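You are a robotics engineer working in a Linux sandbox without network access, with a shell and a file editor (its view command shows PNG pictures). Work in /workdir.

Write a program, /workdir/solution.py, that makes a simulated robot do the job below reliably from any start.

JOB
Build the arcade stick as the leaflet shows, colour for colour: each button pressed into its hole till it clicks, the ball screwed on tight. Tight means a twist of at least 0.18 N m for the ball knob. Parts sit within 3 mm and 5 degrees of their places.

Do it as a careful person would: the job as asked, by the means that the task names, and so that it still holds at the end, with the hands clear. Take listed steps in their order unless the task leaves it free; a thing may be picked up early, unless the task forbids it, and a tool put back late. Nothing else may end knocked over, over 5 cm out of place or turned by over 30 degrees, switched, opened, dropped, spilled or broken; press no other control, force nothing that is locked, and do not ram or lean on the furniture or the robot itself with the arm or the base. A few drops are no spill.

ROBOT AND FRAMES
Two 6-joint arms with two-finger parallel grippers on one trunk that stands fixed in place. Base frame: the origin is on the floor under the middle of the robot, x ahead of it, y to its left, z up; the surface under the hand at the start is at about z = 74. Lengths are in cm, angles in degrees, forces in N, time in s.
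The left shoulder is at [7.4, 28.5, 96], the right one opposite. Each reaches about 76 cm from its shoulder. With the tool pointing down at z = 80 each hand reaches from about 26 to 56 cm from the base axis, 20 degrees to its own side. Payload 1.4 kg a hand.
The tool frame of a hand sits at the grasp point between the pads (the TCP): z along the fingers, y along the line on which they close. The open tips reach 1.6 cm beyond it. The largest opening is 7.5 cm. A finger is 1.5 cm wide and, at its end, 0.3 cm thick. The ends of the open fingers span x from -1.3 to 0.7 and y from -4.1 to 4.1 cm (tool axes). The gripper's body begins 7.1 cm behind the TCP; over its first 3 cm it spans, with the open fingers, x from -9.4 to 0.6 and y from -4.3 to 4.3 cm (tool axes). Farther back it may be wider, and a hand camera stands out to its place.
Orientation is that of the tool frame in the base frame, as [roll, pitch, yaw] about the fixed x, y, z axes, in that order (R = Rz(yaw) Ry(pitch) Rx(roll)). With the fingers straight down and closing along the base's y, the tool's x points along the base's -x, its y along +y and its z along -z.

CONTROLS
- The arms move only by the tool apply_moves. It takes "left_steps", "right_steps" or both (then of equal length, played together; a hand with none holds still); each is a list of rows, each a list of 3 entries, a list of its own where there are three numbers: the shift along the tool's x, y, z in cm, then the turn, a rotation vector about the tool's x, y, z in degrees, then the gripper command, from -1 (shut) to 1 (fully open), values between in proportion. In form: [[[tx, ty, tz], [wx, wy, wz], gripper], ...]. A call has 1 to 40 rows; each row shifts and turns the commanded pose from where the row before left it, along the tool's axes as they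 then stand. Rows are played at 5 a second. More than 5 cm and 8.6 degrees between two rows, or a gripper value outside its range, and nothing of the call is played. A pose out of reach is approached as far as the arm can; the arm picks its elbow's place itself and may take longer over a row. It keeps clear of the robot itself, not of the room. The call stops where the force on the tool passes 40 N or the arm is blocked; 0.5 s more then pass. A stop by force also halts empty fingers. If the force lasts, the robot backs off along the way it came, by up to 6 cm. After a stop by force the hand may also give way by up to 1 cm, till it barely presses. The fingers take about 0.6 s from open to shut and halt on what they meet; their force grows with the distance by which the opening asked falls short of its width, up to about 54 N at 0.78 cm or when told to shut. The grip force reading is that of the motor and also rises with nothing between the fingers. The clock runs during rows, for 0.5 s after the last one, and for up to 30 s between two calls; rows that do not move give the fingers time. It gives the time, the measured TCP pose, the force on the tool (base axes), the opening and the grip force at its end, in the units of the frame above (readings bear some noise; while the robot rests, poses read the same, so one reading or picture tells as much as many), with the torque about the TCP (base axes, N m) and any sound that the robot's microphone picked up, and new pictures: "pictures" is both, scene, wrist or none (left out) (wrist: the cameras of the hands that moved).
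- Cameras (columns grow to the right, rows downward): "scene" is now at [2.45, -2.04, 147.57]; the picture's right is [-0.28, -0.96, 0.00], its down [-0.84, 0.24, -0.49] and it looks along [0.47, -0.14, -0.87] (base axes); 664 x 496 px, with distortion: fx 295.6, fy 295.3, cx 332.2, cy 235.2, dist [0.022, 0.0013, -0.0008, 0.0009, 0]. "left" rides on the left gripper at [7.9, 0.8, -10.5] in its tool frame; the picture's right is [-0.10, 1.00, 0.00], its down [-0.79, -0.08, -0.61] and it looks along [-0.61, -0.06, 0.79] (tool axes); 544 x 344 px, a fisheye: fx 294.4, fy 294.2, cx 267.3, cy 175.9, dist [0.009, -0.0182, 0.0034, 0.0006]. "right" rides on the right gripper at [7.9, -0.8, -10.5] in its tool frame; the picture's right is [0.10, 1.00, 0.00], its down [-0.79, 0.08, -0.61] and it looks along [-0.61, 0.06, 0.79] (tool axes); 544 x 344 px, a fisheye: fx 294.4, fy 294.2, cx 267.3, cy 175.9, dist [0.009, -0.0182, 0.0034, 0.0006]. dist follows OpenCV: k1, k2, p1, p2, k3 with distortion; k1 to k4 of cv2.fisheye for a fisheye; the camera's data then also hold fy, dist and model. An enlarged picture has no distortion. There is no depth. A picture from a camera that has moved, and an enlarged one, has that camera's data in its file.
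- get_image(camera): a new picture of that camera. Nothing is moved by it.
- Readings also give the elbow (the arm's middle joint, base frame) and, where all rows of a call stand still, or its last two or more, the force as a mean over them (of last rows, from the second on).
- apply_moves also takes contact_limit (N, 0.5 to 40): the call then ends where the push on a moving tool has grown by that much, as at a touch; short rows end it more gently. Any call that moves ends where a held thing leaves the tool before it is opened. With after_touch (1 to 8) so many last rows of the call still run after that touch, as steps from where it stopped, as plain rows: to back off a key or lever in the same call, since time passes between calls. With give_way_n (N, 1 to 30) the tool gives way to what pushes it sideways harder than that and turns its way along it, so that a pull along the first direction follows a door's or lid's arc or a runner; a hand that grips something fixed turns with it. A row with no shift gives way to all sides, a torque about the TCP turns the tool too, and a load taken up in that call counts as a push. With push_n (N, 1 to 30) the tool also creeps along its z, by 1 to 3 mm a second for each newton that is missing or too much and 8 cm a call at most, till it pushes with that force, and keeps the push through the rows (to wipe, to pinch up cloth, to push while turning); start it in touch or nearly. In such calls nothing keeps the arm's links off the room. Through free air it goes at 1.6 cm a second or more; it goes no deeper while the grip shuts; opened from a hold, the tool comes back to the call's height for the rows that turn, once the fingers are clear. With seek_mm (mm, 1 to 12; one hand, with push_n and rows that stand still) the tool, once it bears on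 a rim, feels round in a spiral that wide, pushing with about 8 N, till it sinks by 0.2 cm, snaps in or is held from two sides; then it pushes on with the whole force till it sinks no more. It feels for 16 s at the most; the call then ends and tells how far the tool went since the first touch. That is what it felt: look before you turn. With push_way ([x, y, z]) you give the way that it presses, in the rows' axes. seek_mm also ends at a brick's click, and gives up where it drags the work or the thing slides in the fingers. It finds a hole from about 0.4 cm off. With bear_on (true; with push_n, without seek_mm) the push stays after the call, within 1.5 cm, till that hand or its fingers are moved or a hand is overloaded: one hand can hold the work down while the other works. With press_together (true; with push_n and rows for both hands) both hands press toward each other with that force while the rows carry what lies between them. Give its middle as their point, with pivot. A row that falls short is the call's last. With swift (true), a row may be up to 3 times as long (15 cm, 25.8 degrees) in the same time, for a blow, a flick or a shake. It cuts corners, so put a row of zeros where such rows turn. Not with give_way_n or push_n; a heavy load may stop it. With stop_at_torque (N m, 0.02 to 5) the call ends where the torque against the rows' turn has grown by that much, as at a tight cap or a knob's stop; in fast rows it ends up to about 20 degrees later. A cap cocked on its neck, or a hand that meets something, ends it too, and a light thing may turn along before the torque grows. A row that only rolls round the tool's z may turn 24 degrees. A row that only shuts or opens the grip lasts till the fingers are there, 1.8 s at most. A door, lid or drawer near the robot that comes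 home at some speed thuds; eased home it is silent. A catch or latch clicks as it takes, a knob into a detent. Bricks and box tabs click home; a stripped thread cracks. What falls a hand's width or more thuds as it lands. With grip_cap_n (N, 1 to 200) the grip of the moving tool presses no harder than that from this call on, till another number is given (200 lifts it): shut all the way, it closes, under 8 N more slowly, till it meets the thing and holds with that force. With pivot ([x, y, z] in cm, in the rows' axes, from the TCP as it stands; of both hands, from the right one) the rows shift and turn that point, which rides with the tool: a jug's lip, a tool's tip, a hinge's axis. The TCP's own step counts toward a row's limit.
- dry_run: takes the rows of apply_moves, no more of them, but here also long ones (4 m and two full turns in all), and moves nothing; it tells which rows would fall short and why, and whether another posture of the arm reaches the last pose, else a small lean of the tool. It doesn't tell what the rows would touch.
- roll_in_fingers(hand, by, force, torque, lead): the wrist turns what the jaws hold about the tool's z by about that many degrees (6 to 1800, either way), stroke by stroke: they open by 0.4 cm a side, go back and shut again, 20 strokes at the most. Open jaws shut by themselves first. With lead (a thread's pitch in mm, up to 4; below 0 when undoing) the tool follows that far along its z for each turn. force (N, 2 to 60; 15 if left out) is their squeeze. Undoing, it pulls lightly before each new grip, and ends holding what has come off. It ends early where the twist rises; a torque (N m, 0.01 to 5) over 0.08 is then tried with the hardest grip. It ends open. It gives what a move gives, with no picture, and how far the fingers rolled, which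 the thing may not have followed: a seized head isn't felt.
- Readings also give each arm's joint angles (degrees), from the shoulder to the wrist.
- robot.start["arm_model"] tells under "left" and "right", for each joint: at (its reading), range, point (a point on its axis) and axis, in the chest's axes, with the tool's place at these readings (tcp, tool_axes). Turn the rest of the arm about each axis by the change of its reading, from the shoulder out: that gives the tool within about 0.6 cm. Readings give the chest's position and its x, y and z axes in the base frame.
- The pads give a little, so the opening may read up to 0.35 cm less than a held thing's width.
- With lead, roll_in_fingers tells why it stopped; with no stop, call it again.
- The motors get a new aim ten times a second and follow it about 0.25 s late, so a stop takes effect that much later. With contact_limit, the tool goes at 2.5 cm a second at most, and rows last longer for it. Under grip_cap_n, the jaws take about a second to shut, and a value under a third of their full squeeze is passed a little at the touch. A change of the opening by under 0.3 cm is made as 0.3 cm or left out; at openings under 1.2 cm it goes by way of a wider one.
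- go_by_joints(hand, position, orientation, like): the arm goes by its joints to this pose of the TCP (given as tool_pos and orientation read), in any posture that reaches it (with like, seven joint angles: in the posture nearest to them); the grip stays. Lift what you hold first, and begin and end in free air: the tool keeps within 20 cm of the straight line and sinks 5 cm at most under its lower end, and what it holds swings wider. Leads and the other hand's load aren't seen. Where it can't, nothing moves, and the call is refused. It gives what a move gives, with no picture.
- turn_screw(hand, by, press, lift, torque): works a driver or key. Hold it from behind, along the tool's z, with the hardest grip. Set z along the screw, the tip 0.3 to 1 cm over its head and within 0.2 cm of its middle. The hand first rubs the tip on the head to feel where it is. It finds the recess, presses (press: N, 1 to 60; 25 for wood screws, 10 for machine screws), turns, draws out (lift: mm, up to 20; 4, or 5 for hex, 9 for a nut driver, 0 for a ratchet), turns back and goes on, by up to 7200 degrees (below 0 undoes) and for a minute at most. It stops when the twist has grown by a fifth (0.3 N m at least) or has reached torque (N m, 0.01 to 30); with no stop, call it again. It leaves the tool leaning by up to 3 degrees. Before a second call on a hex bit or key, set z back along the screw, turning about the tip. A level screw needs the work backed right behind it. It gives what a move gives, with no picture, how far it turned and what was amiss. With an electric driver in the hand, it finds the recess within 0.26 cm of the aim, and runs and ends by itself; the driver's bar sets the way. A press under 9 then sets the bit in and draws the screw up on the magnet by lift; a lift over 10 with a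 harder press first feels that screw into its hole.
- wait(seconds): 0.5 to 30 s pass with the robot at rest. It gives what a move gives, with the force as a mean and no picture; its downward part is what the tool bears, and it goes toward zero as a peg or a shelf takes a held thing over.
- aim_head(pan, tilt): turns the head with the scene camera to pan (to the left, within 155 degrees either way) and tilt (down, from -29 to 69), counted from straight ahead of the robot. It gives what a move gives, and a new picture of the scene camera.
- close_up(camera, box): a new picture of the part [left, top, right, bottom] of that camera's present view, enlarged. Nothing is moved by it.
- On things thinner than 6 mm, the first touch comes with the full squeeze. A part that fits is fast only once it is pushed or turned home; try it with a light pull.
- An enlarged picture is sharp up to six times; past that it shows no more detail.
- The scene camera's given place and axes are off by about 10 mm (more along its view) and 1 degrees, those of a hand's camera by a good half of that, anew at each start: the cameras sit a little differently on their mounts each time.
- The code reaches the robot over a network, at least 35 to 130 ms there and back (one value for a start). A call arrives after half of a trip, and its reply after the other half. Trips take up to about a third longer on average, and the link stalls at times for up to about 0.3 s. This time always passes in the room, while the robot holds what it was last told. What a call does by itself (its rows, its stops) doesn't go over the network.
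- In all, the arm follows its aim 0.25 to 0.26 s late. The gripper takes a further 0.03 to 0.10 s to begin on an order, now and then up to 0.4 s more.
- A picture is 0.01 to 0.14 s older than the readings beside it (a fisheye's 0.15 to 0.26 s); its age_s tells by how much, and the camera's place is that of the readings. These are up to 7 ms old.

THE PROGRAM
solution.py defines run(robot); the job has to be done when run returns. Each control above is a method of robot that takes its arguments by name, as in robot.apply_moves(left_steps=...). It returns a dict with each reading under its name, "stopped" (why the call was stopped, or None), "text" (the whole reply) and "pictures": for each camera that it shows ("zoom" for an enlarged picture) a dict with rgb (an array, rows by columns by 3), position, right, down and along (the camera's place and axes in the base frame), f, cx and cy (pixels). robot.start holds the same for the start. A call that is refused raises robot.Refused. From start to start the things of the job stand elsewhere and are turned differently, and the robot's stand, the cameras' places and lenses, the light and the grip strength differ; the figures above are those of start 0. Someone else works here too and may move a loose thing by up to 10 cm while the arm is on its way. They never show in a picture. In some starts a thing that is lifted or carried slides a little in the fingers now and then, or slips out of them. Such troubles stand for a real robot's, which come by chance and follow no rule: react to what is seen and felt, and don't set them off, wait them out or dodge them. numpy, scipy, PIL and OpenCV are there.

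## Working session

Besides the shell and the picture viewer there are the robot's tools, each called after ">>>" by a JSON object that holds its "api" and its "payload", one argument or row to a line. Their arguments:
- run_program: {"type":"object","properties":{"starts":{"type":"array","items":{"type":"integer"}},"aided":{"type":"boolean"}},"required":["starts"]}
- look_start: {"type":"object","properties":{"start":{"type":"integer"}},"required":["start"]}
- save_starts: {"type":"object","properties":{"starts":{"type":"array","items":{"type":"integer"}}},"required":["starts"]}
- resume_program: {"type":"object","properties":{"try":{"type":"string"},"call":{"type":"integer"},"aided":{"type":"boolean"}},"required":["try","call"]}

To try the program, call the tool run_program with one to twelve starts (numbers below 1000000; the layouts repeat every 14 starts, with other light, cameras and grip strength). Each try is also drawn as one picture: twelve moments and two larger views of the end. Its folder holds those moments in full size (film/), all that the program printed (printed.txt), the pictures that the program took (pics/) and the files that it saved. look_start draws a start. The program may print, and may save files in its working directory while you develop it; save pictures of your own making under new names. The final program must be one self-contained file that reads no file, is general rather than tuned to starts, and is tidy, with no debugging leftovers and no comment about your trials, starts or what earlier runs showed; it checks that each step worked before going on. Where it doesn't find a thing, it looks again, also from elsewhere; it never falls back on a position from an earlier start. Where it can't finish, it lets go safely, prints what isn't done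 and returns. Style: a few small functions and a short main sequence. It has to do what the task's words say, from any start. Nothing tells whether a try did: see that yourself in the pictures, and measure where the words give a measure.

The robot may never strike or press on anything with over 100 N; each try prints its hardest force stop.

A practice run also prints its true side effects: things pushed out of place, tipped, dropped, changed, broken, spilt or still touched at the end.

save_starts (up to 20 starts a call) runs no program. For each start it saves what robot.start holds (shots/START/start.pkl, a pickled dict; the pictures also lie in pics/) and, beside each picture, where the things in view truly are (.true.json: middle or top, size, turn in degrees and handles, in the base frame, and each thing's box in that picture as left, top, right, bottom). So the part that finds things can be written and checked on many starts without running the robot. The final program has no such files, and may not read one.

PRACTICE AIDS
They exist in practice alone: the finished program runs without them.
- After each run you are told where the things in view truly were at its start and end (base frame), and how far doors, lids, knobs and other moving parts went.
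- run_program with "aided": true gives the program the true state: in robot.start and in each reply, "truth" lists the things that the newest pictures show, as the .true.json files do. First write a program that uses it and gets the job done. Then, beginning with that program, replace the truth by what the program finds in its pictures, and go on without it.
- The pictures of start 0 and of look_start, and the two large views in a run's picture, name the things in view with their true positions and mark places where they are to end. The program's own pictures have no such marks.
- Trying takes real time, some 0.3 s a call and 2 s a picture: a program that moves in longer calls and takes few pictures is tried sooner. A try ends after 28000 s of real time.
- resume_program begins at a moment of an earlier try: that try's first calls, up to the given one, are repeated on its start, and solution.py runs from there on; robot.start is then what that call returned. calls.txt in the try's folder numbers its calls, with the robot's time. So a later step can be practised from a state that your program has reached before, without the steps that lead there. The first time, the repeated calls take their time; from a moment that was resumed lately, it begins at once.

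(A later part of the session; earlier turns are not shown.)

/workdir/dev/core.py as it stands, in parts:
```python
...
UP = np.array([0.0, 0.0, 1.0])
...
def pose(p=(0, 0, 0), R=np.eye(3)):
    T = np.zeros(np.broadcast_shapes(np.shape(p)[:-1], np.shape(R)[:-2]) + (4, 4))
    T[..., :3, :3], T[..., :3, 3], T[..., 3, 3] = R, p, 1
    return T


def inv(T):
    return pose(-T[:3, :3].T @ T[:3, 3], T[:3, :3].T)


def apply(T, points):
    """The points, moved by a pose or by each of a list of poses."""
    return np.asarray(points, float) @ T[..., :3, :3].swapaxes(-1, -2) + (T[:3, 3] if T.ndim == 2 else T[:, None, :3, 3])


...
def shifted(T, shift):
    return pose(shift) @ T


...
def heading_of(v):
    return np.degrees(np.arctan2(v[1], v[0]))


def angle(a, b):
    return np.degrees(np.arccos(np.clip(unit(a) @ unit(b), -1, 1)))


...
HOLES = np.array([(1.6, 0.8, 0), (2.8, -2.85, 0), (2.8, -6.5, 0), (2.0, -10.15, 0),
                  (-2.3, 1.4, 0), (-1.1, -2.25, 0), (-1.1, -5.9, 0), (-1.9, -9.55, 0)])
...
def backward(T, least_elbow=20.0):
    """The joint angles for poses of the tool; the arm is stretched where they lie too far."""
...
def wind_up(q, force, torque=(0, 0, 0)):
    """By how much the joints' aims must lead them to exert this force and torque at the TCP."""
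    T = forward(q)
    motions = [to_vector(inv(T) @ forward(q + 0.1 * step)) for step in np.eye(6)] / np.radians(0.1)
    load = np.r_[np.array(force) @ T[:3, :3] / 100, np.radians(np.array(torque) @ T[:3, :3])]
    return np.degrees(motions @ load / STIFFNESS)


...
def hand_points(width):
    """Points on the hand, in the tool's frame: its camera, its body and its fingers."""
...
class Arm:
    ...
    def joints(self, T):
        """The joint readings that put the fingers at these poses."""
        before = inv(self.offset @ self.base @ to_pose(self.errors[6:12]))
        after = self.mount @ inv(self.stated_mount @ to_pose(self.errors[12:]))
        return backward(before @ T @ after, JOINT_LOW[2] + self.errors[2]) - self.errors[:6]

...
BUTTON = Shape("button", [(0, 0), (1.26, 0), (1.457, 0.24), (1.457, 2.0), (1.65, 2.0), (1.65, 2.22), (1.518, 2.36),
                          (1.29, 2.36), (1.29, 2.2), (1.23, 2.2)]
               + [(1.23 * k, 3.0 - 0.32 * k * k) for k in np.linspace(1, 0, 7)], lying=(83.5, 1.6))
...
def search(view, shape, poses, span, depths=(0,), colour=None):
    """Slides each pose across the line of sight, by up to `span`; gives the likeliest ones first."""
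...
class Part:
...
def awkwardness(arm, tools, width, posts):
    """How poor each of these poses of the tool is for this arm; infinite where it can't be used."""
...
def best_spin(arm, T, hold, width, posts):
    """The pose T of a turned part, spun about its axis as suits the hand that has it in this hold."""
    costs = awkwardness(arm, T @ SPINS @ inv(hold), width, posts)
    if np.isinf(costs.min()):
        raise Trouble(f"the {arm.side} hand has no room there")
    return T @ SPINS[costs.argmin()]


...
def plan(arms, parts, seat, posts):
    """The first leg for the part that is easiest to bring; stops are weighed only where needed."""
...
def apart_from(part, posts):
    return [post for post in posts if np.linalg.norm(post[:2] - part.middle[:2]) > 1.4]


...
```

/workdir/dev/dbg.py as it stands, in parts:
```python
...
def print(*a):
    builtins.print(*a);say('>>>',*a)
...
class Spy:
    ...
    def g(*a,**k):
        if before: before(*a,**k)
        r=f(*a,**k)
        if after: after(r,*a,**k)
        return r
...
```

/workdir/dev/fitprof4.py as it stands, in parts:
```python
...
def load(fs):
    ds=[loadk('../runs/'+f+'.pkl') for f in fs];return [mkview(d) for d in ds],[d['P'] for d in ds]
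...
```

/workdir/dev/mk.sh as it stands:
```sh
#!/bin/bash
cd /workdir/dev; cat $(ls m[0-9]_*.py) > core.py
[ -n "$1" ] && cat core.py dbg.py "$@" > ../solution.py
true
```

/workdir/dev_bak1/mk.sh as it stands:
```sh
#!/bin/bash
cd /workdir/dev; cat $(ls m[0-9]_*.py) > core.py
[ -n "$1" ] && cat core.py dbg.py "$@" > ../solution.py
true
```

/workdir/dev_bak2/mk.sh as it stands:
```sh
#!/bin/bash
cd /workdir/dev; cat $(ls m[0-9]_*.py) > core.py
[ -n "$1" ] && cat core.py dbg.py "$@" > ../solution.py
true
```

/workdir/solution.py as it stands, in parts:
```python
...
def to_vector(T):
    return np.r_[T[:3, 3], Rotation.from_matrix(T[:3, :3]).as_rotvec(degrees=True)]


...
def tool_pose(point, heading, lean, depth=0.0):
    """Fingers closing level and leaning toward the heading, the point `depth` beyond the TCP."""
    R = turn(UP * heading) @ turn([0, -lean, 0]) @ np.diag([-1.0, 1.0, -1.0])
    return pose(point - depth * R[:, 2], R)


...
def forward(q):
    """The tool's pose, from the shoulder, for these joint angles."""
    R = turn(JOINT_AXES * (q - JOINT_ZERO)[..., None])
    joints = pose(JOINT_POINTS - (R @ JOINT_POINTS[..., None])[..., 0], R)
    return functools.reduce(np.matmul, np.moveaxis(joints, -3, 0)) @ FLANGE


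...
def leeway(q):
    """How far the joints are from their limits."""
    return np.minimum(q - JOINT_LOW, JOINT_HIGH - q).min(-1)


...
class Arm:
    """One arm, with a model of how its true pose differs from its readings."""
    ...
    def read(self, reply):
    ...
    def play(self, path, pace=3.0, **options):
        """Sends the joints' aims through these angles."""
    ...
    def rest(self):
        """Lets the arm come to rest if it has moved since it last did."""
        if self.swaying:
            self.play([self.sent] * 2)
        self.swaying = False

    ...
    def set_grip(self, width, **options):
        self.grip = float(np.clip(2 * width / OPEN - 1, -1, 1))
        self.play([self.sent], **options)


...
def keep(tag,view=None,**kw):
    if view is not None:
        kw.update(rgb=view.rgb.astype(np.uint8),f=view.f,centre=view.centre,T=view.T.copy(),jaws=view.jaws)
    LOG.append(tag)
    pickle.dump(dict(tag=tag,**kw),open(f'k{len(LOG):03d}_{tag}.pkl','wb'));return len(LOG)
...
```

```bash
cd /workdir; cat dev/e15.py; cat runs/021_start5/dbg.txt | cut -c1-200 | head -20; sed -n 108,122p runs/022_start8/calls.txt | cut -c1-330; grep -h "press" runs/022_start[054]/dbg.txt | cut -c1-400
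```

```text
import re
def main(robot):
    arms=[Arm(robot,s) for s in('left','right')]
    for a in arms: a.play([a.parking])
    a=arms[1];lens=robot.aim_head(pan=0,tilt=55)['pictures']['scene']
    a.set_grip(4)
    for i,roll in enumerate((75,0)):
        T=tool_pose(np.array([32.,42,8]),75,80)@pose(R=turn(UP*roll));q=backward(T);say(q)
        a.play([q]);a.rest()
        W=a.shoulder@a.reading
        v=enlarge(robot,'scene',lens,apply(inv(camera_pose(lens))@W,[1,0,-9]),24);keep('side',v,tool=W)
    a.play([a.parking]);a.rest()
    rng=np.random.default_rng(0);D=[]
    for n in range(260):
        while 1:
            p=np.array([rng.uniform(20,40),rng.uniform(-45,25),96.]);h=heading_of(p-[6,-30,0])+rng.uniform(-50,50);lean=rng.uniform(0,62)
            T=inv(a.shoulder)@tool_pose(p,h,lean)
            if leeway(backward(T))>3 and leeway(backward(shifted(T,-22*UP)))>3: break
        s=to_vector(inv(forward(a.sent))@T);d=(-UP)@T[:3,:3]
        r=robot.r.dry_run(right_steps=[[s[:3].tolist(),s[3:].tolist(),0]]+[[d.tolist(),[0,0,0],0]]*22)
        if n<3: say(r['text'][:600])
        D.append((T,r['text']))
    keep('dry',D=D)
[ 38.37  19.72 110.54 -27.87  35.98  67.64]
[ 43.91  13.13 111.52 -23.02  30.56  -5.98]
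every row is in reach
every row is in reach
every row is in reach
end call 12 t 23.4 wall 96
108 144.3 s apply_moves
109 145.3 s apply_moves
110 145.3 s close_up
111 146.5 s apply_moves
112 147.3 s apply_moves
113 148.1 s apply_moves
114 148.8 s apply_moves
115 149.6 s apply_moves
116 151.2 s apply_moves
117 152.4 s apply_moves
118 154.1 s apply_moves
119 161.8 s apply_moves
120 161.9 s close_up
121 163.1 s apply_moves
122 170.6 s apply_moves
  press right 32 [1.6 0.8 0. ] 6:5[1.4 0.7 0.8] 8:8[1.3 0.7 0.8] 10:10[1.3 0.8 0.7] 12:14[1.3 0.7 0.7] 14:14[1.2 0.7 0.6]
  press right 32 [ 2.8  -2.85  0.  ] 6:8[ 2.6 -2.8  0.8] 8:10[ 2.5 -2.9  0.8] 10:12[ 2.5 -2.9  0.7] 12:13[ 2.4 -2.9  0.6]
  press right 30 [ 2.8 -6.5  0. ] 6:8[ 2.4 -6.4  0.8] 8:11[ 2.3 -6.5  0.8] 10:11[ 2.3 -6.5  0.7] 12:12[ 2.2 -6.5  0.6]
  press right 38 [1.6 0.8 0. ] 6:9[1.4 0.7 0.9] 8:11[1.4 0.7 0.9] 10:12[1.3 0.7 0.8] 12:14[1.3 0.6 0.7]
  press right 38 [ 2.8  -2.85  0.  ] 6:7[ 2.5 -3.   0.9] 8:9[ 2.5 -3.   0.8] 10:12[ 2.5 -3.   0.8] 12:14[ 2.4 -3.1  0.7]
  press right 36 [ 2.8 -6.5  0. ] 6:8[ 2.6 -6.5  0.9] 8:9[ 2.6 -6.5  0.9] 10:11[ 2.6 -6.6  0.9] 12:14[ 2.5 -6.6  0.7]
  press right 32 [  2.   -10.15   0.  ] 6:8[  1.6 -10.1   0.9] 8:10[  1.6 -10.1   0.9] 10:13[  1.5 -10.1   0.8] 12:14[  1.5 -10.1   0.8]
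  press right 38 [1.6 0.8 0. ] 6:8[1.4 0.7 0.9] 8:11[1.4 0.7 0.8] 10:11[1.3 0.6 0.7] 12:13[1.3 0.6 0.6] 14:15[1.3 0.6 0.5]
  press right 38 [ 2.8  -2.85  0.  ] 6:7[ 2.5 -2.9  0.8] 8:11[ 2.5 -2.9  0.8] 10:11[ 2.5 -2.9  0.7] 12:12[ 2.4 -3.   0.6]
```

View /workdir/runs/022_start8/film.png

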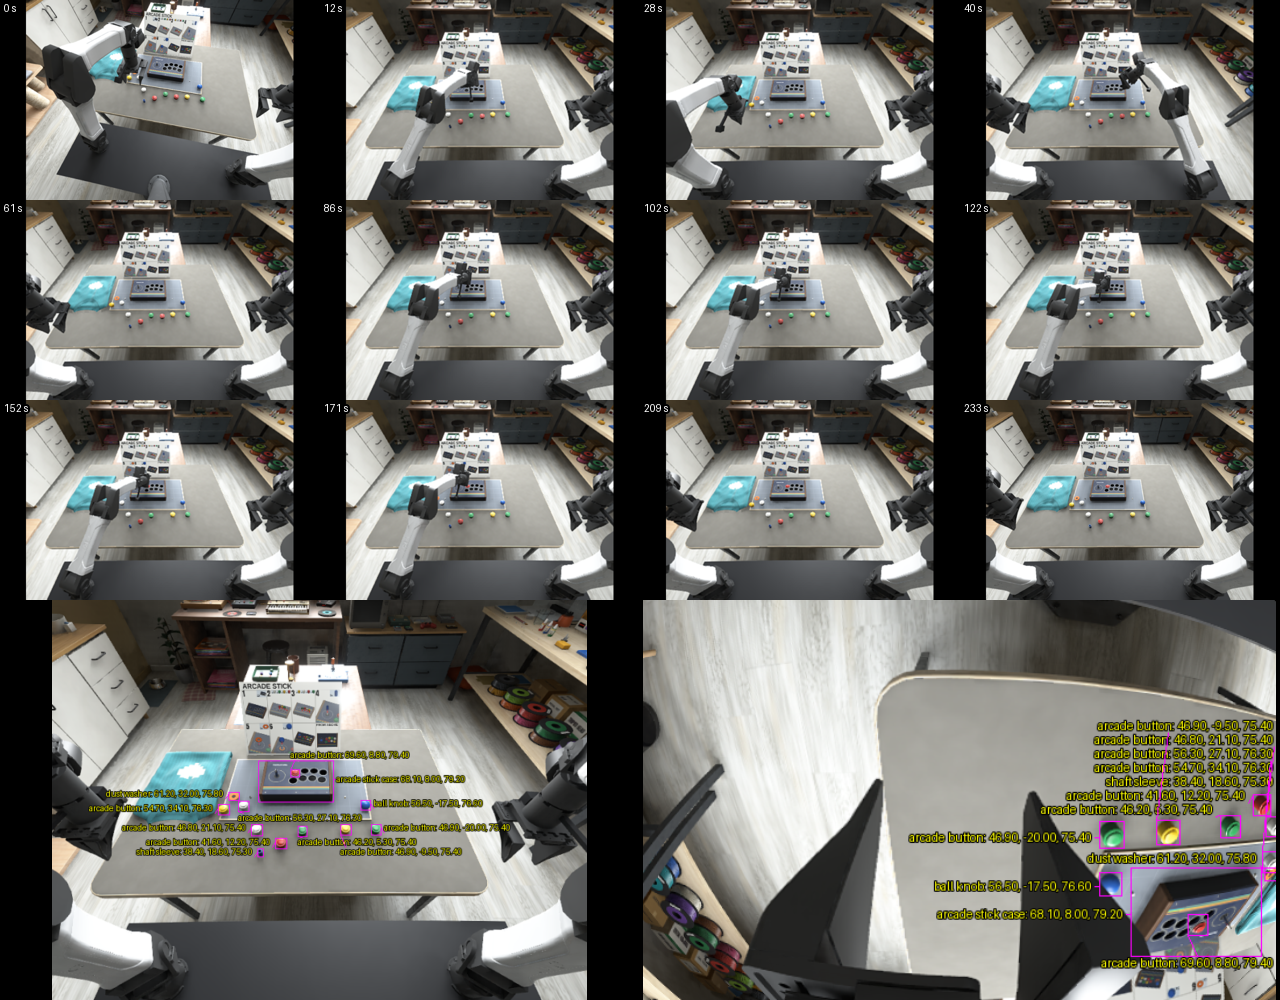

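```bash
cd /workdir/dev; ls ../runs/021_start5/*.pkl; python3 - <<'E'
import pickle,re,numpy as np
from core import *
np.set_printoptions(precision=1,suppress=True,linewidth=200)
import glob
D=pickle.load(open(glob.glob('../runs/021_start5/k*dry.pkl')[0],'rb'))['D']
S=pose((6,-30,96))
n=0
for T,t in D:
    if 'body' in t:
        n+=1
        if n<4: print(t[:400])
print(n,len(D))
for T,t in D:
    m=re.search(r'rows? (\d+)',t)
    if 'body' in t:
        k=int(m.group(1));W=shifted(S@T,-(k-1)*UP);P=apply(W,hand_points(3.75))
        i=np.argmin(np.maximum(P[:,0]-18.5,P[:,2]-87))
        print(k,W[:3,3],round(angle(W[:3,2],-UP)),round(heading_of(W[:3,2])),'pt',P[i],'wrist',apply(W,(-4.4,0,-16.63)),backward(inv(S)@W).round(0))
E
```

```text
../runs/021_start5/k001_side.pkl
../runs/021_start5/k002_side.pkl
../runs/021_start5/k003_dry.pkl
right hand would fall short: row 15, 16, 17, 18, 19, 20, 21, 22, 23 (row 15: the arm would meet the robot's body; short by 0.9 cm and 0.0 degrees; no clear posture reaches the last pose from here; it does with the tool turned by [-9.0, 12.0, 0.0] degrees about the base axes)
right hand would fall short: row 18, 19, 20, 21, 22, 23 (row 18: the arm would meet the robot's body; short by 0.5 cm and 0.0 degrees; no clear posture reaches the last pose from here; it does with the tool turned by [-12.0, 8.0, 3.0] degrees about the base axes)
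right hand would fall short: row 16, 17, 18, 19, 20, 21, 22, 23 (row 16: the arm would meet the robot's body; short by 1.0 cm and 0.0 degrees; no clear posture reaches the last pose from here; it does with the tool turned by [-9.0, 8.0, -9.0] degrees about the base axes)
63 260
15 [27.8 17.3 82. ] 39 38 pt [16.1  8.2 84.7] wrist [22.4 13.  97.7] [ 69.  42.  90.  14. -19.  25.]
18 [21.7 13.3 79. ] 15 99 pt [17.  17.1 85.4] wrist [21.7 13.3 96.2] [ 70.  47.  81.  39.   7. -28.]
16 [ 28.1 -31.1  81. ] 36 -44 pt [ 16.2 -22.2  84.4] wrist [ 23.6 -26.8  97. ] [ 10. -10. 160.   7. -28.  48.]
10 [26.  2. 87.] 58 28 pt [13.7 -6.5 84.5] wrist [15.5 -3.5 99.5] [ 70.   6. 143. -20. -35.  25.]
22 [20.3 15.5 75. ] 59 121 pt [17.4 12.3 82.7] wrist [26.4  5.1 87.3] [ 60.  48. 111. -18.  49. -42.]
21 [ 25.2 -28.1  76. ] 14 45 pt [ 15.1 -35.5  84.7] wrist [ 25.4 -27.9  93.2] [  6.   7. 156.   6.   9. -38.]
12 [28.1 18.7 85. ] 51 20 pt [15.7 14.2 84.5] wrist [18.6 15.2 98.9] [ 74.  42.  86.  16. -39.  42.]
18 [28.3 13.1 79. ] 23 14 pt [16.4 12.  84.8] wrist [26.  12.5 96. ] [ 65.  49.  78.  38. -17.  49.]
13 [21.6  0.7 84. ] 44 40 pt [12.8 -9.2 85.2] wrist [15.3 -4.7 99.1] [ 70.   5. 143.  -7. -20.  22.]
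17 [31.2 -4.5 80. ] 33 15 pt [16.8 -6.5 84.3] wrist [26.1 -5.9 96.4] [ 50.  19. 131.   3. -18.  31.]
16 [20.1  9.1 81. ] 37 118 pt [17.3  8.9 83.4] wrist [23.1  3.5 97. ] [ 63.  29. 113.  16.  29. -49.]
20 [ 26.4 -31.9  77. ] 12 12 pt [ 16.  -34.1  84.9] wrist [ 27.2 -31.7  94.2] [ -5.   7. 152.   9.   3. -16.]
17 [21.3  5.8 80. ] 24 26 pt [11.2 -1.  85.4] wrist [18.7  4.6 97. ] [ 70.  28. 113.  21. -17.  41.]
16 [30.1 10.3 81. ] 36 18 pt [15.6  7.4 84.4] wrist [24.3  8.3 97.1] [ 65.  37.  99.  17. -25.  40.]
22 [23.9 11.6 75. ] 61 66 pt [16.  -1.5 73.7] wrist [18.8  0.2 86.8] [ 67.  44. 136. -62.  -1.   1.]
16 [21.3 13.4 81. ] 20 59 pt [16.6 13.6 85.5] wrist [20.5 12.1 98.1] [71. 41. 89. 31. -4. 12.]
15 [ 29.5 -15.   82. ] 36 25 pt [ 16.2 -21.2  85.3] wrist [ 23.8 -17.7  98. ] [ 35.  -4. 155.  -6.  -6.   8.]
14 [20.2  4.9 83. ] 40 89 pt [16.8  2.6 84.9] wrist [20.2 -2.4 98.6] [ 63.  13. 133.  -4.  17. -21.]
20 [ 21.5 -43.7  77. ] 12 -34 pt [ 11.7 -39.4  84.9] wrist [ 22.2 -44.2  94.2] [-41.   8. 151.   9.   2.  -8.]
21 [ 20.8 -31.4  76. ] 10 39 pt [ 13.9 -39.3  84.2] wrist [ 21.9 -30.5  93.1] [ -2.   1. 163.   8.   7. -40.]
12 [26.5 24.4 85. ] 52 46 pt [14.7 14.8 84.3] wrist [19.3 17.  98.8] [ 74.  45.  85.   3. -22.  19.]
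15 [22.2 -1.3 82. ] 38 52 pt [ 15.6 -12.6  84.4] wrist [18.  -6.6 97.8] [ 63.   6. 145.  -9.  -7.   9.]
12 [28.6 -9.1 85. ] 48 12 pt [ 16.1 -13.7  85.1] wrist [ 19.4 -11.1  99.3] [ 55.  -4. 151.  -7. -30.  31.]
19 [ 26.1 -28.8  78. ] 16 18 pt [ 16.1 -34.   85. ] wrist [ 25.7 -29.   95.2] [  3.   1. 156.   8.   4. -15.]
21 [ 22.4 -39.6  76. ] 10 -27 pt [ 12.4 -36.6  84.2] wrist [ 23.7 -40.3  93.1] [-30.   9. 154.   7.   1.  -3.]
19 [ 24.3 -20.1  78. ] 17 1 pt [ 13.1 -22.   84.8] wrist [ 23.5 -20.1  95.2] [ 29.   2. 155.   8.  -8.  28.]
14 [20.1  5.5 83. ] 41 86 pt [16.6  3.3 84.9] wrist [19.6 -2.  98.5] [ 64.  14. 134.  -6.  14. -17.]
18 [ 22.4 -15.1  79. ] 23 55 pt [ 15.5 -24.8  84.6] wrist [ 20.9 -17.2  96. ] [ 41.  -3. 157.   3.   6. -13.]
13 [ 30.5 -12.5  84. ] 47 8 pt [ 15.8 -16.3  84.6] wrist [ 21.5 -13.7  98.6] [ 46.  -4. 154.  -9. -27.  29.]
17 [ 26.3 -18.6  80. ] 29 29 pt [ 15.4 -24.6  84.4] wrist [ 22.6 -20.7  96.7] [ 29.  -7. 160.  -2.  -0.   1.]
17 [ 21.5 -44.3  80. ] 25 -63 pt [ 16.7 -43.8  84.3] wrist [ 20.2 -41.7  96.9] [-39.  -8. 159.   7. -10.  22.]
20 [ 22.6 -19.4  77. ] 15 21 pt [ 13.  -24.9  84.3] wrist [ 22.5 -19.4  94.2] [ 33.   4. 156.   5.  -3.  12.]
18 [22.5 -1.9 79. ] 24 37 pt [ 14.  -10.5  84.5] wrist [20.3 -3.5 96. ] [ 62.  18. 133.   8. -10.  23.]
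10 [25.8 12.  87. ] 57 24 pt [12.8  4.3 85. ] wrist [15.3  7.4 99.8] [ 76.  25. 115.  -2. -41.  35.]
12 [ 31.5 -15.3  85. ] 51 5 pt [ 16.3 -14.9  84.5] wrist [ 21.4 -16.2  98.9] [ 42.  -9. 158. -14. -28.  25.]
12 [20.3 -5.5 85. ] 48 29 pt [  9.6 -13.4  85.3] wrist [ 12.2 -10.   99.5] [ 73. -10. 155.  -3. -31.  33.]
18 [29.6 -6.6 79. ] 28 24 pt [ 16.  -10.7  84.3] wrist [25.9 -8.2 95.7] [ 48.  17. 136.   1. -11.  21.]
20 [20.9 11.7 77. ] 47 111 pt [16.9 10.7 84.8] wrist [24.2  3.2 91.6] [ 61.  36. 118.  -9.  34. -39.]
14 [29.9 14.1 83. ] 41 12 pt [15.6  9.2 85. ] wrist [22.4 12.5 98.4] [ 69.  42.  87.  26. -34.  49.]
18 [ 24.9 -43.3  79. ] 25 -19 pt [ 12.8 -41.   84.2] wrist [ 21.9 -42.2  95.9] [-38.  -2. 157.   0.   8. -17.]
14 [27.8 12.  83. ] 44 40 pt [15.1  3.6 84.4] wrist [21.4  6.6 98.1] [ 67.  29. 112.  -2. -18.  20.]
12 [22.5 -0.1 85. ] 51 28 pt [11.7 -7.9 84.5] wrist [13.5 -4.9 98.9] [ 73.   3. 146. -10. -33.  32.]
16 [ 21.6 -18.2  81. ] 24 4 pt [  9.8 -20.7  86.6] wrist [ 19.  -18.3  98. ] [ 42. -13. 158.  16. -14.  36.]
14 [20.3 12.9 83. ] 27 71 pt [16.5 12.2 85.4] wrist [19.1  9.5 99.8] [ 72.  32. 100.  21.  -0.   0.]
22 [ 21.  -26.4  75. ] 3 -30 pt [ 12.2 -23.4  84.5] wrist [ 24.2 -28.2  91.8] [  6.  11. 157.  10.  -1.  35.]
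13 [24.9 12.8 84. ] 52 60 pt [15.7  0.7 83.1] wrist [19.5  3.7 97.6] [ 68.  24. 125. -21.  -7.   5.]
12 [25.3 20.9 85. ] 48 30 pt [14.9 12.7 85.2] wrist [17.3 16.2 99.4] [ 76.  43.  84.  15. -32.  35.]
21 [25.7  8.7 76. ] 8 15 pt [16.   6.2 84.6] wrist [27.7  9.3 93.1] [61. 50. 83. 41. -6. 46.]
17 [25.2 15.9 80. ] 30 50 pt [15.7  7.6 84.2] wrist [22.3 12.5 96.6] [ 69.  43.  90.  19. -10.  17.]
21 [22.1 -5.3 76. ] 9 16 pt [13.  -9.9 84.5] wrist [23.9 -4.8 93.1] [ 55.  26. 127.  20.  -5.  38.]
18 [ 22.9 -41.3  79. ] 25 -1 pt [ 10.9 -43.   84.4] wrist [ 20.  -41.3  96. ] [-39.  -6. 160.   6.  15. -36.]
13 [29.4 -6.2 84. ] 47 34 pt [ 15.9 -13.2  84.6] wrist [ 21.9 -11.3  98.6] [ 50.   0. 151. -17. -11.  11.]
14 [22.4 12.3 83. ] 43 53 pt [14.6  1.7 84.3] wrist [17.6  5.8 98.2] [ 72.  25. 118.  -5. -13.  14.]
15 [20.2  9.9 82. ] 7 59 pt [16.8 10.8 84.9] wrist [21.5 12.  99. ] [70. 44. 80. 50. -1. 11.]
9 [ 28.3 -20.4  88. ] 61 -23 pt [ 14.  -16.3  84.9] wrist [ 16.9 -15.6  99.9] [ 53. -17. 156.  17. -58.  62.]
21 [ 21.5 -43.2  76. ] 8 -69 pt [ 16.2 -34.5  84.5] wrist [ 22.2 -45.   93.1] [-43.  12. 149.  11.  -4.  26.]
9 [26.6 -4.1 88. ] 62 12 pt [12.5 -8.9 84.7] wrist [14.2 -6.7 99.7] [ 70.  -2. 149. -11. -49.  38.]
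7 [ 22.8 -39.3  90. ] 19 -33 pt [ 21.2 -41.   89.3] wrist [ 21.7 -38.6 107.2] [-29. -25. 142.  44.  -1.   4.]
21 [ 21.  -29.4  76. ] 9 -39 pt [ 12.  -24.3  84.4] wrist [ 22.3 -30.5  93.1] [ -2.   2. 162.   8.  -6.  37.]
22 [ 22.5 -18.9  75. ] 0 8 pt [ 14.1 -21.8  84.9] wrist [ 26.8 -18.3  91.7] [ 29.  20. 143.  16.  -0.  22.]
22 [ 24.1 -13.6  75. ] 8 44 pt [ 15.8 -19.3  83.6] wrist [ 25.7 -12.2  92.1] [ 42.  22. 139.  12.   0.  -2.]
19 [20.7  7.  78. ] 60 97 pt [17.1  1.7 83.9] wrist [22.3 -5.1 90.2] [ 57.  31. 144. -48.  34. -23.]
14 [20.7 11.9 83. ] 41 54 pt [14.6  0.2 84.7] wrist [16.2  5.7 98.4] [ 74.  24. 119.  -3. -13.  15.]
```

```bash
cd /workdir/dev; cat > e16.py <<'E'
import re
def main(robot):
    arms=[Arm(robot,s) for s in('left','right')]
    for a in arms: a.play([a.parking])
    rng=np.random.default_rng(1);D=[]
    for a in arms:
      a.set_grip(5)
      a.play([backward(tool_pose(np.array([36.,0,0]),0,20))]);a.rest()
      for n in range(170):
        while 1:
            p=np.array([44.,rng.uniform(-45,25)*(1 if a.side=='right' else -1),rng.choice([76,76,76,78,80,84,88,92])]);h=heading_of(p-[14,0,0]-a.shoulder[:3,3])+rng.uniform(-60,60);lean=rng.uniform(-10,62)
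            T=inv(a.shoulder)@tool_pose(p,h,lean)
            if leeway(backward(T))>3 and leeway(backward(shifted(T,(-12,0,0))))>3: break
        s=to_vector(inv(forward(a.sent))@T);d=np.array([-.7,0,0])@T[:3,:3]
        r=robot.r.dry_run(**{a.side+'_steps':[[s[:3].tolist(),s[3:].tolist(),a.grip]]+[[d.tolist(),[0,0,0],a.grip]]*36})
        D.append((a.side,T,r['text']))
      a.play([a.parking])
    keep('dry',D=D)
E
./mk.sh e16.py; python3 -c "import ast;ast.parse(open('../solution.py').read())"
```

```text
(no output)
```

>>> {"api": "run_program", "payload": {
  "starts": [5],
  "aided": true
}}

```text
start 5: the program ran to its end; ended at 30 s after 350 calls; force stops 0; side effects: none; picture: runs/023_start5/film.png
truly, at the start (base frame, cm): arcade stick case middle [58.0, -2.0, 79.2], turned -90.0 degrees; shaft sleeve middle [31.5, 23.0, 75.3], turned 140.0 degrees; dust washer middle [51.2, 22.0, 75.8], turned -90.0 degrees; arcade button middle [33.8, -23.3, 75.4], turned 29.0 degrees; arcade button middle [35.3, -3.0, 75.4], turned 152.0 degrees; arcade button middle [30.6, 3.4, 75.4], turned 178.0 degrees; arcade button middle [29.3, 13.2, 75.4], turned 37.0 degrees; arcade button middle [37.8, -13.7, 75.4], turned -83.0 degrees; arcade button middle [44.0, 1.2, 76.3], turned -90.0 degrees; arcade button middle [45.1, 20.4, 76.3], turned 71.0 degrees; arcade button middle [30.8, -9.2, 75.4], turned 117.0 degrees; ball knob middle [51.1, -27.0, 76.6], turned 116.0 degrees; arcade stick work board middle [57.2, -2.0, 74.8], turned -90.0 degrees
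truly, at the end (base frame, cm): arcade stick case middle [58.0, -2.0, 79.2], turned -90.0 degrees; shaft sleeve middle [31.5, 23.0, 75.3], turned 140.0 degrees; dust washer middle [51.2, 22.0, 75.8], turned -90.0 degrees; arcade button middle [33.8, -23.3, 75.4], turned 29.0 degrees; arcade button middle [35.3, -3.0, 75.4], turned 152.0 degrees; arcade button middle [30.6, 3.4, 75.4], turned 178.0 degrees; arcade button middle [29.3, 13.2, 75.4], turned 37.0 degrees; arcade button middle [37.8, -13.7, 75.4], turned -83.0 degrees; arcade button middle [44.0, 1.2, 76.3], turned -90.0 degrees; arcade button middle [45.1, 20.4, 76.3], turned 71.0 degrees; arcade button middle [30.8, -9.2, 75.4], turned 117.0 degrees; ball knob middle [51.1, -27.0, 76.6], turned 116.0 degrees; teal t-shirt middle [60.2, 42.0, 75.1], its own corners (two of the hem, then the upper outer ends) [[44.5, 37.4, 74.9], [44.5, 46.6, 75.0], [54.7, 52.0, 75.0], [54.7, 31.9, 75.0]], the middle of its top edge [41.9, 42.0, 74.2], 28% lying open
```

```bash
cd /workdir/dev; cat > body.py <<'E'
import pickle,re,numpy as np,glob
from core import *
np.set_printoptions(precision=1,suppress=True,linewidth=200)
D=pickle.load(open(glob.glob('../runs/023_start5/k*dry.pkl')[0],'rb'))['D']
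R=[]
for side,T,t in D:
    S=pose((6,30 if side=='left' else -30,96))
    m=re.search(r"\(row (\d+): ([^;]*); short by ([\d.]+) cm and ([\d.]+)",t)
    if not m: continue
    k=int(m.group(1));why=m.group(2)
    if k==1: continue
    W=shifted(S@T,(-(k-1)*.7+float(m.group(3)),0,0))
    R.append((side,W,why,backward(inv(S)@W)))
if __name__=='__main__':
  import collections;print(collections.Counter(r[2] for r in R))
  for side,W,why,q in sorted(R,key=lambda r:angle(r[1][:3,2],-UP)):
    if 'body' not in why: continue
    H=hand_points(5);P=apply(W,H);g=np.maximum(P[:,0]-18.5,P[:,2]-87);i=g.argmin()
    if g[i]>-0.9: print(side[0],W[:3,3],round(angle(W[:3,2],-UP)),round(heading_of(W[:3,2])),'gap',g[i].round(1),P[i],H[i],q.round(0))
  print(np.sort([np.maximum(apply(W,hand_points(5))[:,0]-18.5,apply(W,hand_points(5))[:,2]-87).min() for s,W,why,q in R if 'body' in why]))
E
python3 body.py
```

```text
Counter({"the arm would meet the robot's body": 238, 'joint 3 at its end (1 is at the shoulder)': 3, 'joint 6 at its end (1 is at the shoulder)': 2})
r [ 19.2 -22.6  88. ] 1 6 gap -0.2 [ 18.3 -19.9  86.4] [0.6 2.8 1.6] [ 24. -14. 140.  53.  -0.  18.]
l [20.2 33.8 76. ] 2 -169 gap -0.9 [12.3 30.4 86.1] [ 8.7 -1.8 -9.9] [ 14.  12. 153.  17.   0.   3.]
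r [ 21.4 -31.6  88. ] 3 -177 gap 2.1 [ 20.6 -28.9  86.4] [0.6 2.8 1.6] [ -4.  -9. 137.  55.  -0.  -7.]
l [21.8 23.4 78. ] 9 -14 gap -0.5 [11.6 24.1 86.5] [ 8.7 -1.8 -9.9] [-22.   1. 155.  15.   1.  -8.]
r [ 22.3 -28.7  78. ] 10 -8 gap -0.7 [ 11.9 -28.9  86.3] [ 8.7 -1.8 -9.9] [  4.  -2. 158.  14.  -2.  12.]
l [20.3 18.1 88. ] 12 -38 gap -0.1 [18.4 16.1 86.3] [ 0.6 -2.8  1.6] [-40. -17. 141.  44.   0.  -2.]
l [22.3 25.6 92. ] 12 -9 gap 3.3 [21.7 23.1 90.3] [ 0.6 -2.5  1.6] [-15. -24. 136.  56.   1.  -6.]
r [ 22.  -19.9  88. ] 13 22 gap 2.0 [ 20.5 -17.4  87.4] [0.6 3.  0.5] [ 32. -17. 142.  43.  -2.  10.]
r [ 25.3 -31.   84. ] 15 -6 gap 4.0 [ 22.5 -35.1  90.7] [ 0.6 -4.3 -7.1] [ -3. -13. 149.  30.  -1.   3.]
r [ 23.6 -29.   92. ] 15 -1 gap 4.6 [ 23.1 -31.9  91.4] [ 0.6 -3.   0.5] [  3. -25. 137.  53.  -1.   4.]
r [ 21.9 -23.6  92. ] 15 30 gap 3.3 [ 20.5 -21.6  90.3] [0.6 2.5 1.6] [ 22. -27. 138.  54.   2.  -8.]
l [22.1 22.5 92. ] 15 -29 gap 3.3 [20.7 20.4 90.3] [ 0.6 -2.5  1.6] [-25. -25. 137.  53.  -1.   4.]
r [ 24.1 -37.9  88. ] 16 -36 gap 3.0 [ 21.5 -39.9  89. ] [ 0.6 -3.2 -1.2] [-23. -18. 142.  41.  -3.  12.]
r [ 23.2 -25.   84. ] 16 31 gap 1.4 [ 19.9 -22.3  86.7] [ 0.6  4.  -3. ] [ 16. -18. 152.  30.   4. -14.]
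l [24.  32.8 92. ] 17 5 gap 4.8 [23.3 35.7 91.3] [0.6 3.  0.5] [  9. -26. 138.  51.  -1.   4.]
l [22.3 33.6 80. ] 18 35 gap -0.7 [17.8 36.3 84.6] [ 0.6  4.7 -5. ] [ 11. -15. 162.  16.   7. -23.]
l [25.5 29.7 92. ] 22 3 gap 5.9 [24.4 32.1 92.9] [ 0.6  2.5 -1.2] [ -1. -28. 139.  47.   2.  -4.]
r [ 23.2 -22.6  84. ] 32 32 gap 0.8 [ 19.3 -20.3  86.2] [ 0.6  4.  -3. ] [ 20. -34. 164.  19.   6. -10.]
r [ 21.9 -33.   92. ] 32 12 gap 3.3 [ 21.7 -30.4  90.3] [0.6 2.5 1.6] [-20. -46. 148.  50.  17. -29.]
r [ 26.2 -20.7  92. ] 37 31 gap 5.6 [ 23.9 -19.1  92.6] [ 0.6  2.5 -1.2] [ 22. -36. 148.  32.   5.  -7.]
l [24.3 18.7 88. ] 38 -35 gap 3.0 [21.5 16.7 88.6] [ 0.6 -3.2 -1.2] [-30. -37. 158.  21.  -3.   3.]
r [22.6  6.5 76. ] 39 112 gap -0.8 [17.7  6.1 83.7] [-6.   4.7 -5. ] [ 57.  34. 122.  -0.  31. -48.]
r [ 23.2 -29.5  88. ] 45 -30 gap 1.9 [ 10.9 -24.5  88.9] [ 8.7 -1.8 -9.9] [ 26. -48. 162.  37. -36.  47.]
l [26.8 39.7 92. ] 46 27 gap 5.7 [15.9 32.2 92.7] [ 8.7 -1.8 -9.9] [ 24. -44. 155.  23.   2.  -2.]
r [ 23.5 -14.5  88. ] 49 30 gap 0.9 [ 13.  -22.7  87.9] [ 8.7 -1.8 -9.9] [ 49. -40. 165.   8. -14.  13.]
l [27.3 23.2 92. ] 50 -25 gap 4.8 [14.6 27.1 91.8] [ 8.7 -1.8 -9.9] [-12. -49. 158.  22. -10.   8.]
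l [26.3 25.  88. ] 50 1 gap 0.6 [13.2 22.9 87.6] [ 8.7 -1.8 -9.9] [-27. -50. 167.  17.  21. -19.]
r [ 23.2 -34.7  88. ] 51 -44 gap 0.4 [ 11.1 -25.5  87.4] [  9.9  -1.8 -11.4] [ 14. -52. 166.  33. -42.  45.]
l [20.  21.1 92. ] 62 -57 gap 1.7 [10.4 32.4 88.7] [  9.9  -1.8 -11.4] [ 13. -65. 162.  49. -56.  52.]
r [ 24.8 -21.5  92. ] 62 22 gap 1.7 [ 11.8 -28.6  88.7] [  9.9  -1.8 -11.4] [ 29. -74. 169.  23.  -6.   3.]
[-7.3 -5.7 -5.6 -5.  -4.8 -4.8 -4.5 -4.4 -4.3 -4.3 -4.3 -4.  -4.  -3.8 -3.5 -3.3 -3.3 -3.3 -3.2 -3.2 -3.1 -3.1 -3.1 -3.1 -3.  -3.  -3.  -2.9 -2.9 -2.9 -2.8 -2.8 -2.8 -2.8 -2.7 -2.6 -2.6 -2.6 -2.6
 -2.6 -2.6 -2.6 -2.6 -2.5 -2.5 -2.5 -2.5 -2.5 -2.4 -2.4 -2.3 -2.3 -2.3 -2.3 -2.3 -2.2 -2.2 -2.2 -2.2 -2.1 -2.1 -2.1 -2.1 -2.1 -2.1 -2.1 -2.  -2.  -2.  -2.  -2.  -2.  -1.9 -1.9 -1.9 -1.9 -1.9 -1.9
 -1.9 -1.9 -1.9 -1.8 -1.8 -1.8 -1.8 -1.8 -1.8 -1.8 -1.8 -1.8 -1.8 -1.8 -1.8 -1.8 -1.8 -1.8 -1.8 -1.7 -1.7 -1.7 -1.7 -1.7 -1.7 -1.7 -1.7 -1.7 -1.7 -1.7 -1.7 -1.7 -1.7 -1.6 -1.6 -1.6 -1.6 -1.6 -1.6
 -1.6 -1.6 -1.6 -1.6 -1.6 -1.6 -1.6 -1.6 -1.6 -1.6 -1.6 -1.6 -1.6 -1.6 -1.6 -1.6 -1.6 -1.5 -1.5 -1.5 -1.5 -1.5 -1.5 -1.5 -1.5 -1.5 -1.5 -1.5 -1.5 -1.5 -1.5 -1.5 -1.5 -1.5 -1.5 -1.5 -1.5 -1.5 -1.5
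 -1.4 -1.4 -1.4 -1.4 -1.4 -1.4 -1.4 -1.4 -1.4 -1.4 -1.4 -1.4 -1.4 -1.4 -1.4 -1.4 -1.4 -1.4 -1.4 -1.4 -1.4 -1.3 -1.3 -1.3 -1.3 -1.3 -1.3 -1.3 -1.3 -1.3 -1.3 -1.3 -1.3 -1.3 -1.3 -1.2 -1.2 -1.2 -1.2
 -1.2 -1.2 -1.2 -1.2 -1.1 -1.  -1.  -1.  -1.  -1.  -0.9 -0.9 -0.9 -0.9 -0.8 -0.7 -0.7 -0.5 -0.2 -0.1  0.4  0.6  0.8  0.9  1.4  1.7  1.7  1.9  2.   2.1  3.   3.   3.3  3.3  3.3  3.3  4.   4.6  4.8
  4.8  5.6  5.7  5.9]
```

```bash
cd /workdir/dev; cat > ld.py <<'E'
import pickle,glob
from core import *
np.set_printoptions(precision=1,suppress=True,linewidth=200)
def load(f):
    d=pickle.load(open('/workdir/runs/'+f,'rb'));A=[]
    for v in d['arms']:
        a=Arm.__new__(Arm);a.__dict__.update(v);A.append(a)
    return d,A
E
python3 - <<'E'
from ld import *
for f,p in (('022_start0/ck217.pkl',(-27.07,18.24,-6)),('022_start5/ck171.pkl',(-27.42,5.35,-6)),(sorted(glob.glob('/workdir/runs/022_start4/ck*'),key=lambda s:int(s.split('ck')[-1][:-4]))[-1][14:],(-28.2,-15.87,-6))):
    d,A=load(f);part=Part(BUTTON,'red',pose(p))
    arm,hold,T,stop,_=plan(A,[part],HOLES[len(d['fitted'])],d['posts'])
    T=best_spin(arm,T,hold,5,apart_from(part,d['posts']))
    G=T@inv(hold);q=arm.joints(G);W=arm.shoulder@forward(q);P=apply(W,hand_points(5));g=np.maximum(P[:,0]-18.5,P[:,2]-87);i=g.argmin()
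    print(arm.side,W[:3,3],round(angle(W[:3,2],-UP)),round(heading_of(W[:3,2])),q,g[i],P[i],arm.errors[:6])
    G=pose(p)@inv(hold);q=arm.joints(G);W=arm.shoulder@forward(q);P=apply(W,hand_points(5));g=np.maximum(P[:,0]-18.5,P[:,2]-87);i=g.argmin()
    print('  unspun',W[:3,3],round(angle(W[:3,2],-UP)),round(heading_of(W[:3,2])),q,g[i],P[i])
E
```

```text
right [31.4  4.9 76.4] 25 53 [ 54.3  38.  107.4   9.7  -0.4  -1.5] 3.5512426558464156 [22.1 -5.3 82.5] [-0.2  0.   0.  -3.4 -0.3  2.7]
  unspun [31.2  5.1 76.6] 26 -5 [ 58.7  43.1  96.1  28.7 -23.3  52.4] -1.2554058984326844 [17.2  6.5 82.4]
right [30.4  2.7 76.5] 35 60 [ 51.2  30.7 125.3 -10.2   5.3  -0.3] 2.1781832624912845 [20.7 -8.3 80.4] [-0.7 -0.2  0.5 -2.2  0.4 -6.8]
  unspun [30.7  3.2 76.7] 35 -2 [ 60.5  35.9 112.1  13.7 -30.8  61.7] -2.575100895083395 [15.9  2.6 80.2]
right [ 29.8 -23.4  76. ] 28 62 [  6.2  13.6 150.3  -0.7  23.3 -39.1] 1.3891013136249697 [ 19.9 -33.4  81.7] [-0.   0.3 -0.6 -6.2 -0.4 -2.6]
  unspun [ 29.7 -23.5  75.7] 26 -3 [ 18.   11.3 155.6 -11.   -8.7  18. ] -2.664320158085415 [ 15.8 -24.8  81.8]
```

```bash
cd /workdir/dev; python3 - <<'E'
from body import *
for side,W,why,q in R:
    if 'body' not in why: continue
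    H=hand_points(5);P=apply(W,H);g=np.maximum(P[:,0]-18.5,P[:,2]-87);i=g.argmin()
    if g[i]>-0.3:
        r=np.hypot(P[:,0]-6,abs(P[:,1])-30);j=r.argmin()
        print(W[:3,3],round(angle(W[:3,2],-UP)),'r',r[j].round(1),P[j],H[j],q.round(0))
E
```

```text
[27.3 23.2 92. ] 50 r 7.1 [12.8 27.9 93.8] [  8.4  -1.8 -12.7] [-12. -49. 158.  22. -10.   8.]
[20.  21.1 92. ] 62 r 5.0 [10.2 32.8 90.6] [  8.4  -1.8 -12.7] [ 13. -65. 162.  49. -56.  52.]
[24.3 18.7 88. ] 38 r 6.7 [11.1 25.6 90.9] [  9.9  -1.8 -11.4] [-30. -37. 158.  21.  -3.   3.]
[26.8 39.7 92. ] 46 r 7.9 [13.4 32.9 92.9] [  9.9   0.  -11.4] [ 24. -44. 155.  23.   2.  -2.]
[22.3 25.6 92. ] 12 r 4.8 [ 10.7  29.1 101.1] [  9.9   1.8 -11.4] [-15. -24. 136.  56.   1.  -6.]
[24.  32.8 92. ] 17 r 5.4 [ 11.4  29.9 100. ] [  9.9  -1.8 -11.4] [  9. -26. 138.  51.  -1.   4.]
[20.3 18.1 88. ] 12 r 6.6 [10.8 25.4 97.2] [  9.9   0.  -11.4] [-40. -17. 141.  44.   0.  -2.]
[22.1 22.5 92. ] 15 r 5.2 [ 10.3  27.  100.4] [  9.9  -1.8 -11.4] [-25. -25. 137.  53.  -1.   4.]
[26.3 25.  88. ] 50 r 6.2 [11.1 26.4 89.7] [  8.4   1.8 -12.7] [-27. -50. 167.  17.  21. -19.]
[25.5 29.7 92. ] 22 r 6.0 [12.  30.8 98.9] [  9.9   1.8 -11.4] [ -1. -28. 139.  47.   2.  -4.]
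[ 19.2 -22.6  88. ] 1 r 5.7 [  9.4 -25.5  99.3] [  9.9  -1.8 -11.4] [ 24. -14. 140.  53.  -0.  18.]
[ 21.9 -23.6  92. ] 15 r 4.5 [ 10.2 -28.4 100.4] [  9.9   1.8 -11.4] [ 22. -27. 138.  54.   2.  -8.]
[ 23.2 -25.   84. ] 16 r 5.3 [ 11.3 -29.9  92.2] [  9.9   1.8 -11.4] [ 16. -18. 152.  30.   4. -14.]
[ 26.2 -20.7  92. ] 37 r 7.4 [ 12.6 -26.6  95.1] [  9.9   1.8 -11.4] [ 22. -36. 148.  32.   5.  -7.]
[ 25.3 -31.   84. ] 15 r 6.9 [ 12.7 -31.6  92.5] [  9.9  -1.8 -11.4] [ -3. -13. 149.  30.  -1.   3.]
[ 24.1 -37.9  88. ] 16 r 7.1 [ 12.8 -32.   96.3] [  9.9  -1.8 -11.4] [-23. -18. 142.  41.  -3.  12.]
[ 22.  -19.9  88. ] 13 r 6.5 [ 11.3 -26.2  96.9] [  9.9  -1.8 -11.4] [ 32. -17. 142.  43.  -2.  10.]
[ 21.9 -33.   92. ] 32 r 4.5 [  7.4 -34.3  96.4] [  9.9   1.8 -11.4] [-20. -46. 148.  50.  17. -29.]
[ 23.6 -29.   92. ] 15 r 5.1 [ 11.1 -30.5 100.5] [  9.9  -1.8 -11.4] [  3. -25. 137.  53.  -1.   4.]
[ 23.2 -34.7  88. ] 51 r 6.8 [ 11.1 -25.5  89.3] [  8.4  -1.8 -12.7] [ 14. -52. 166.  33. -42.  45.]
[ 23.2 -29.5  88. ] 45 r 7.2 [  9.4 -23.6  91. ] [  8.4  -1.8 -12.7] [ 26. -48. 162.  37. -36.  47.]
[ 24.8 -21.5  92. ] 62 r 5.5 [ 11.4 -28.7  90.6] [  8.4  -1.8 -12.7] [ 29. -74. 169.  23.  -6.   3.]
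[ 21.4 -31.6  88. ] 3 r 5.9 [ 11.9 -30.3  99.8] [  9.9   1.8 -11.4] [ -4.  -9. 137.  55.  -0.  -7.]
[ 23.2 -22.6  84. ] 32 r 4.2 [ 10.  -28.7  88.5] [  9.9   1.8 -11.4] [ 20. -34. 164.  19.   6. -10.]
[ 23.5 -14.5  88. ] 49 r 8.3 [ 11.4 -23.7  88. ] [  9.9  -1.8 -11.4] [ 49. -40. 165.   8. -14.  13.]
```

```bash
cd /workdir/dev; grep -n "push_n" *.py *.txt ../dev_bak*/*.py | grep -v "^core" | cut -c1-220 | head -20; grep -rh "blocked" ../runs/*/dbg.txt ../runs/*/printed.txt | cut -c1-200 | sort | uniq -c | sort -rn | head; python3 - <<'E'
from ld import *
np.set_printoptions(precision=2)
for f,hole in (('022_start8/ck118.pkl',0),('022_start4/'+sorted(glob.glob('/workdir/runs/022_start4/ck*'))[0].split('/')[-1],0)):
    d,A=load(f);hole=HOLES[hole]
    tip = pose((-0.45, 0, -1.6))
    tools = np.array([tool_pose(hole + UP, a, lean) @ tip for a in range(-90, 90, 5) for lean in range(0, 70, 2)])
    costs = np.array([awkwardness(arm, tools, 0, d['posts']) + 4 * tools[:, 2, 2] for arm in A])
    arm, T = A[costs.min(1).argmin()], tools[costs.min(0).argmin()]
    q=arm.joints(T);print(arm.side,angle(T[:3,2],-UP),q)
    for F in (6,8,10,12,14):
        w=wind_up(q,-F*UP);print(F,w,forward(q+w)[:3,3]-forward(q)[:3,3],np.linalg.norm(to_vector(inv(forward(q))@forward(q+w))[3:]))
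E
```

```text
      4 the left arm was stopped: stopped in row 3 (left hand): the arm was blocked (hand on something outside); the commanded pose is now the measured one; trying again
      4 >>> the left arm was stopped: stopped in row 3 (left hand): the arm was blocked (hand on something outside); the commanded pose is now the measured one; trying again
      1    !! 186 apply_moves ['stopped in row 3 (left hand): the arm was blocked (hand on something outside); the commanded pose is now the measured one']
      1    !! 183 apply_moves ['stopped in row 3 (left hand): the arm was blocked (hand on something outside); the commanded pose is now the measured one']
      1    !! 180 apply_moves ['stopped in row 3 (left hand): the arm was blocked (hand on something outside); the commanded pose is now the measured one']
      1    !! 178 apply_moves ['stopped in row 3 (left hand): the arm was blocked (hand on something outside); the commanded pose is now the measured one']
      1    !! 151 apply_moves ['stopped in row 3 (left hand): the arm was blocked (hand on something outside); the commanded pose is now the measured one']
      1    !! 140 apply_moves ['stopped in row 3 (left hand): the arm was blocked (hand on something outside); the commanded pose is now the measured one']
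      1    !! 129 apply_moves ['stopped in row 3 (left hand): the arm was blocked (hand on something outside); the commanded pose is now the measured one']
      1    !! 118 apply_moves ['stopped in row 3 (left hand): the arm was blocked (hand on something outside); the commanded pose is now the measured one']
left 52.000000000089535 [-18.16  64.08  55.67   7.49  -1.39   2.24]
6 [ 0.    2.77  1.75  5.66  0.05 -0.03] [-3.36  1.11 -5.68] 10.176043995170955
8 [ 0.    3.69  2.33  7.54  0.06 -0.03] [-4.61  1.53 -7.42] 13.568053763687711
10 [ 0.    4.62  2.91  9.43  0.08 -0.04] [-5.93  1.96 -9.09] 16.960060953560312
12 [ 0.    5.54  3.5  11.31  0.09 -0.05] [ -7.3    2.42 -10.67] 20.352065486068465
14 [ 0.    6.46  4.08 13.2   0.11 -0.06] [ -8.72   2.89 -12.17] 23.744067282030013
right 38.00000000014667 [22.33 60.27 55.36 32.77  2.34  0.62]
6 [-0.    2.42  1.44  3.03 -0.22 -0.06] [-2.44 -1.08 -3.53] 6.894654544487072
8 [-0.    3.23  1.92  4.04 -0.29 -0.08] [-3.31 -1.46 -4.63] 9.192920073459575
10 [-0.    4.04  2.4   5.05 -0.36 -0.1 ] [-4.19 -1.85 -5.69] 11.491207625057132
12 [-0.    4.85  2.88  6.06 -0.43 -0.12] [-5.11 -2.24 -6.71] 13.789516205749813
14 [-0.    5.66  3.36  7.07 -0.51 -0.14] [-6.04 -2.65 -7.69] 16.087844819347435
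```

```bash
cd /workdir; grep -l "blocked" runs/*/dbg.txt; f=$(grep -l "178 apply" runs/*/dbg.txt | head -1); grep -B6 -A3 "178 apply" $f | cut -c1-260; ls runs/022_start8/ck*
```

```text
runs/011_start11/dbg.txt
runs/017_start0/dbg.txt
runs/022_start8/dbg.txt
    settle 0 [-0.29 -0.02 -0.66]
  see orange washer 0.95 0.94 [-0.15  0.08 -0.04] [ 0.   -0.01  1.  ]
    settle 2 [-0.03  0.05 -0.11]
  see orange washer 0.79 0.89 [-0.05 -0.11 -0.  ] [-0.   -0.01  1.  ]
    settle 0 [ 0.03 -0.1  -0.09]
    grip tool [-7.42 24.39 -3.22] dq [-0.15  0.26 -0.43  0.35  0.2  -0.24] F [-1.8, 1.2, 0.0] w 3.55 20.8
   !! 178 apply_moves ['stopped in row 3 (left hand): the arm was blocked (hand on something outside); the commanded pose is now the measured one']
   keys {'stopped in row 3 (left hand)', 'stops so far'}
   !! 180 apply_moves ['stopped in row 3 (left hand): the arm was blocked (hand on something outside); the commanded pose is now the measured one']
   !! 183 apply_moves ['stopped in row 3 (left hand): the arm was blocked (hand on something outside); the commanded pose is now the measured one']
runs/022_start8/ck118.pkl
runs/022_start8/ck129.pkl
runs/022_start8/ck140.pkl
runs/022_start8/ck46.pkl
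```

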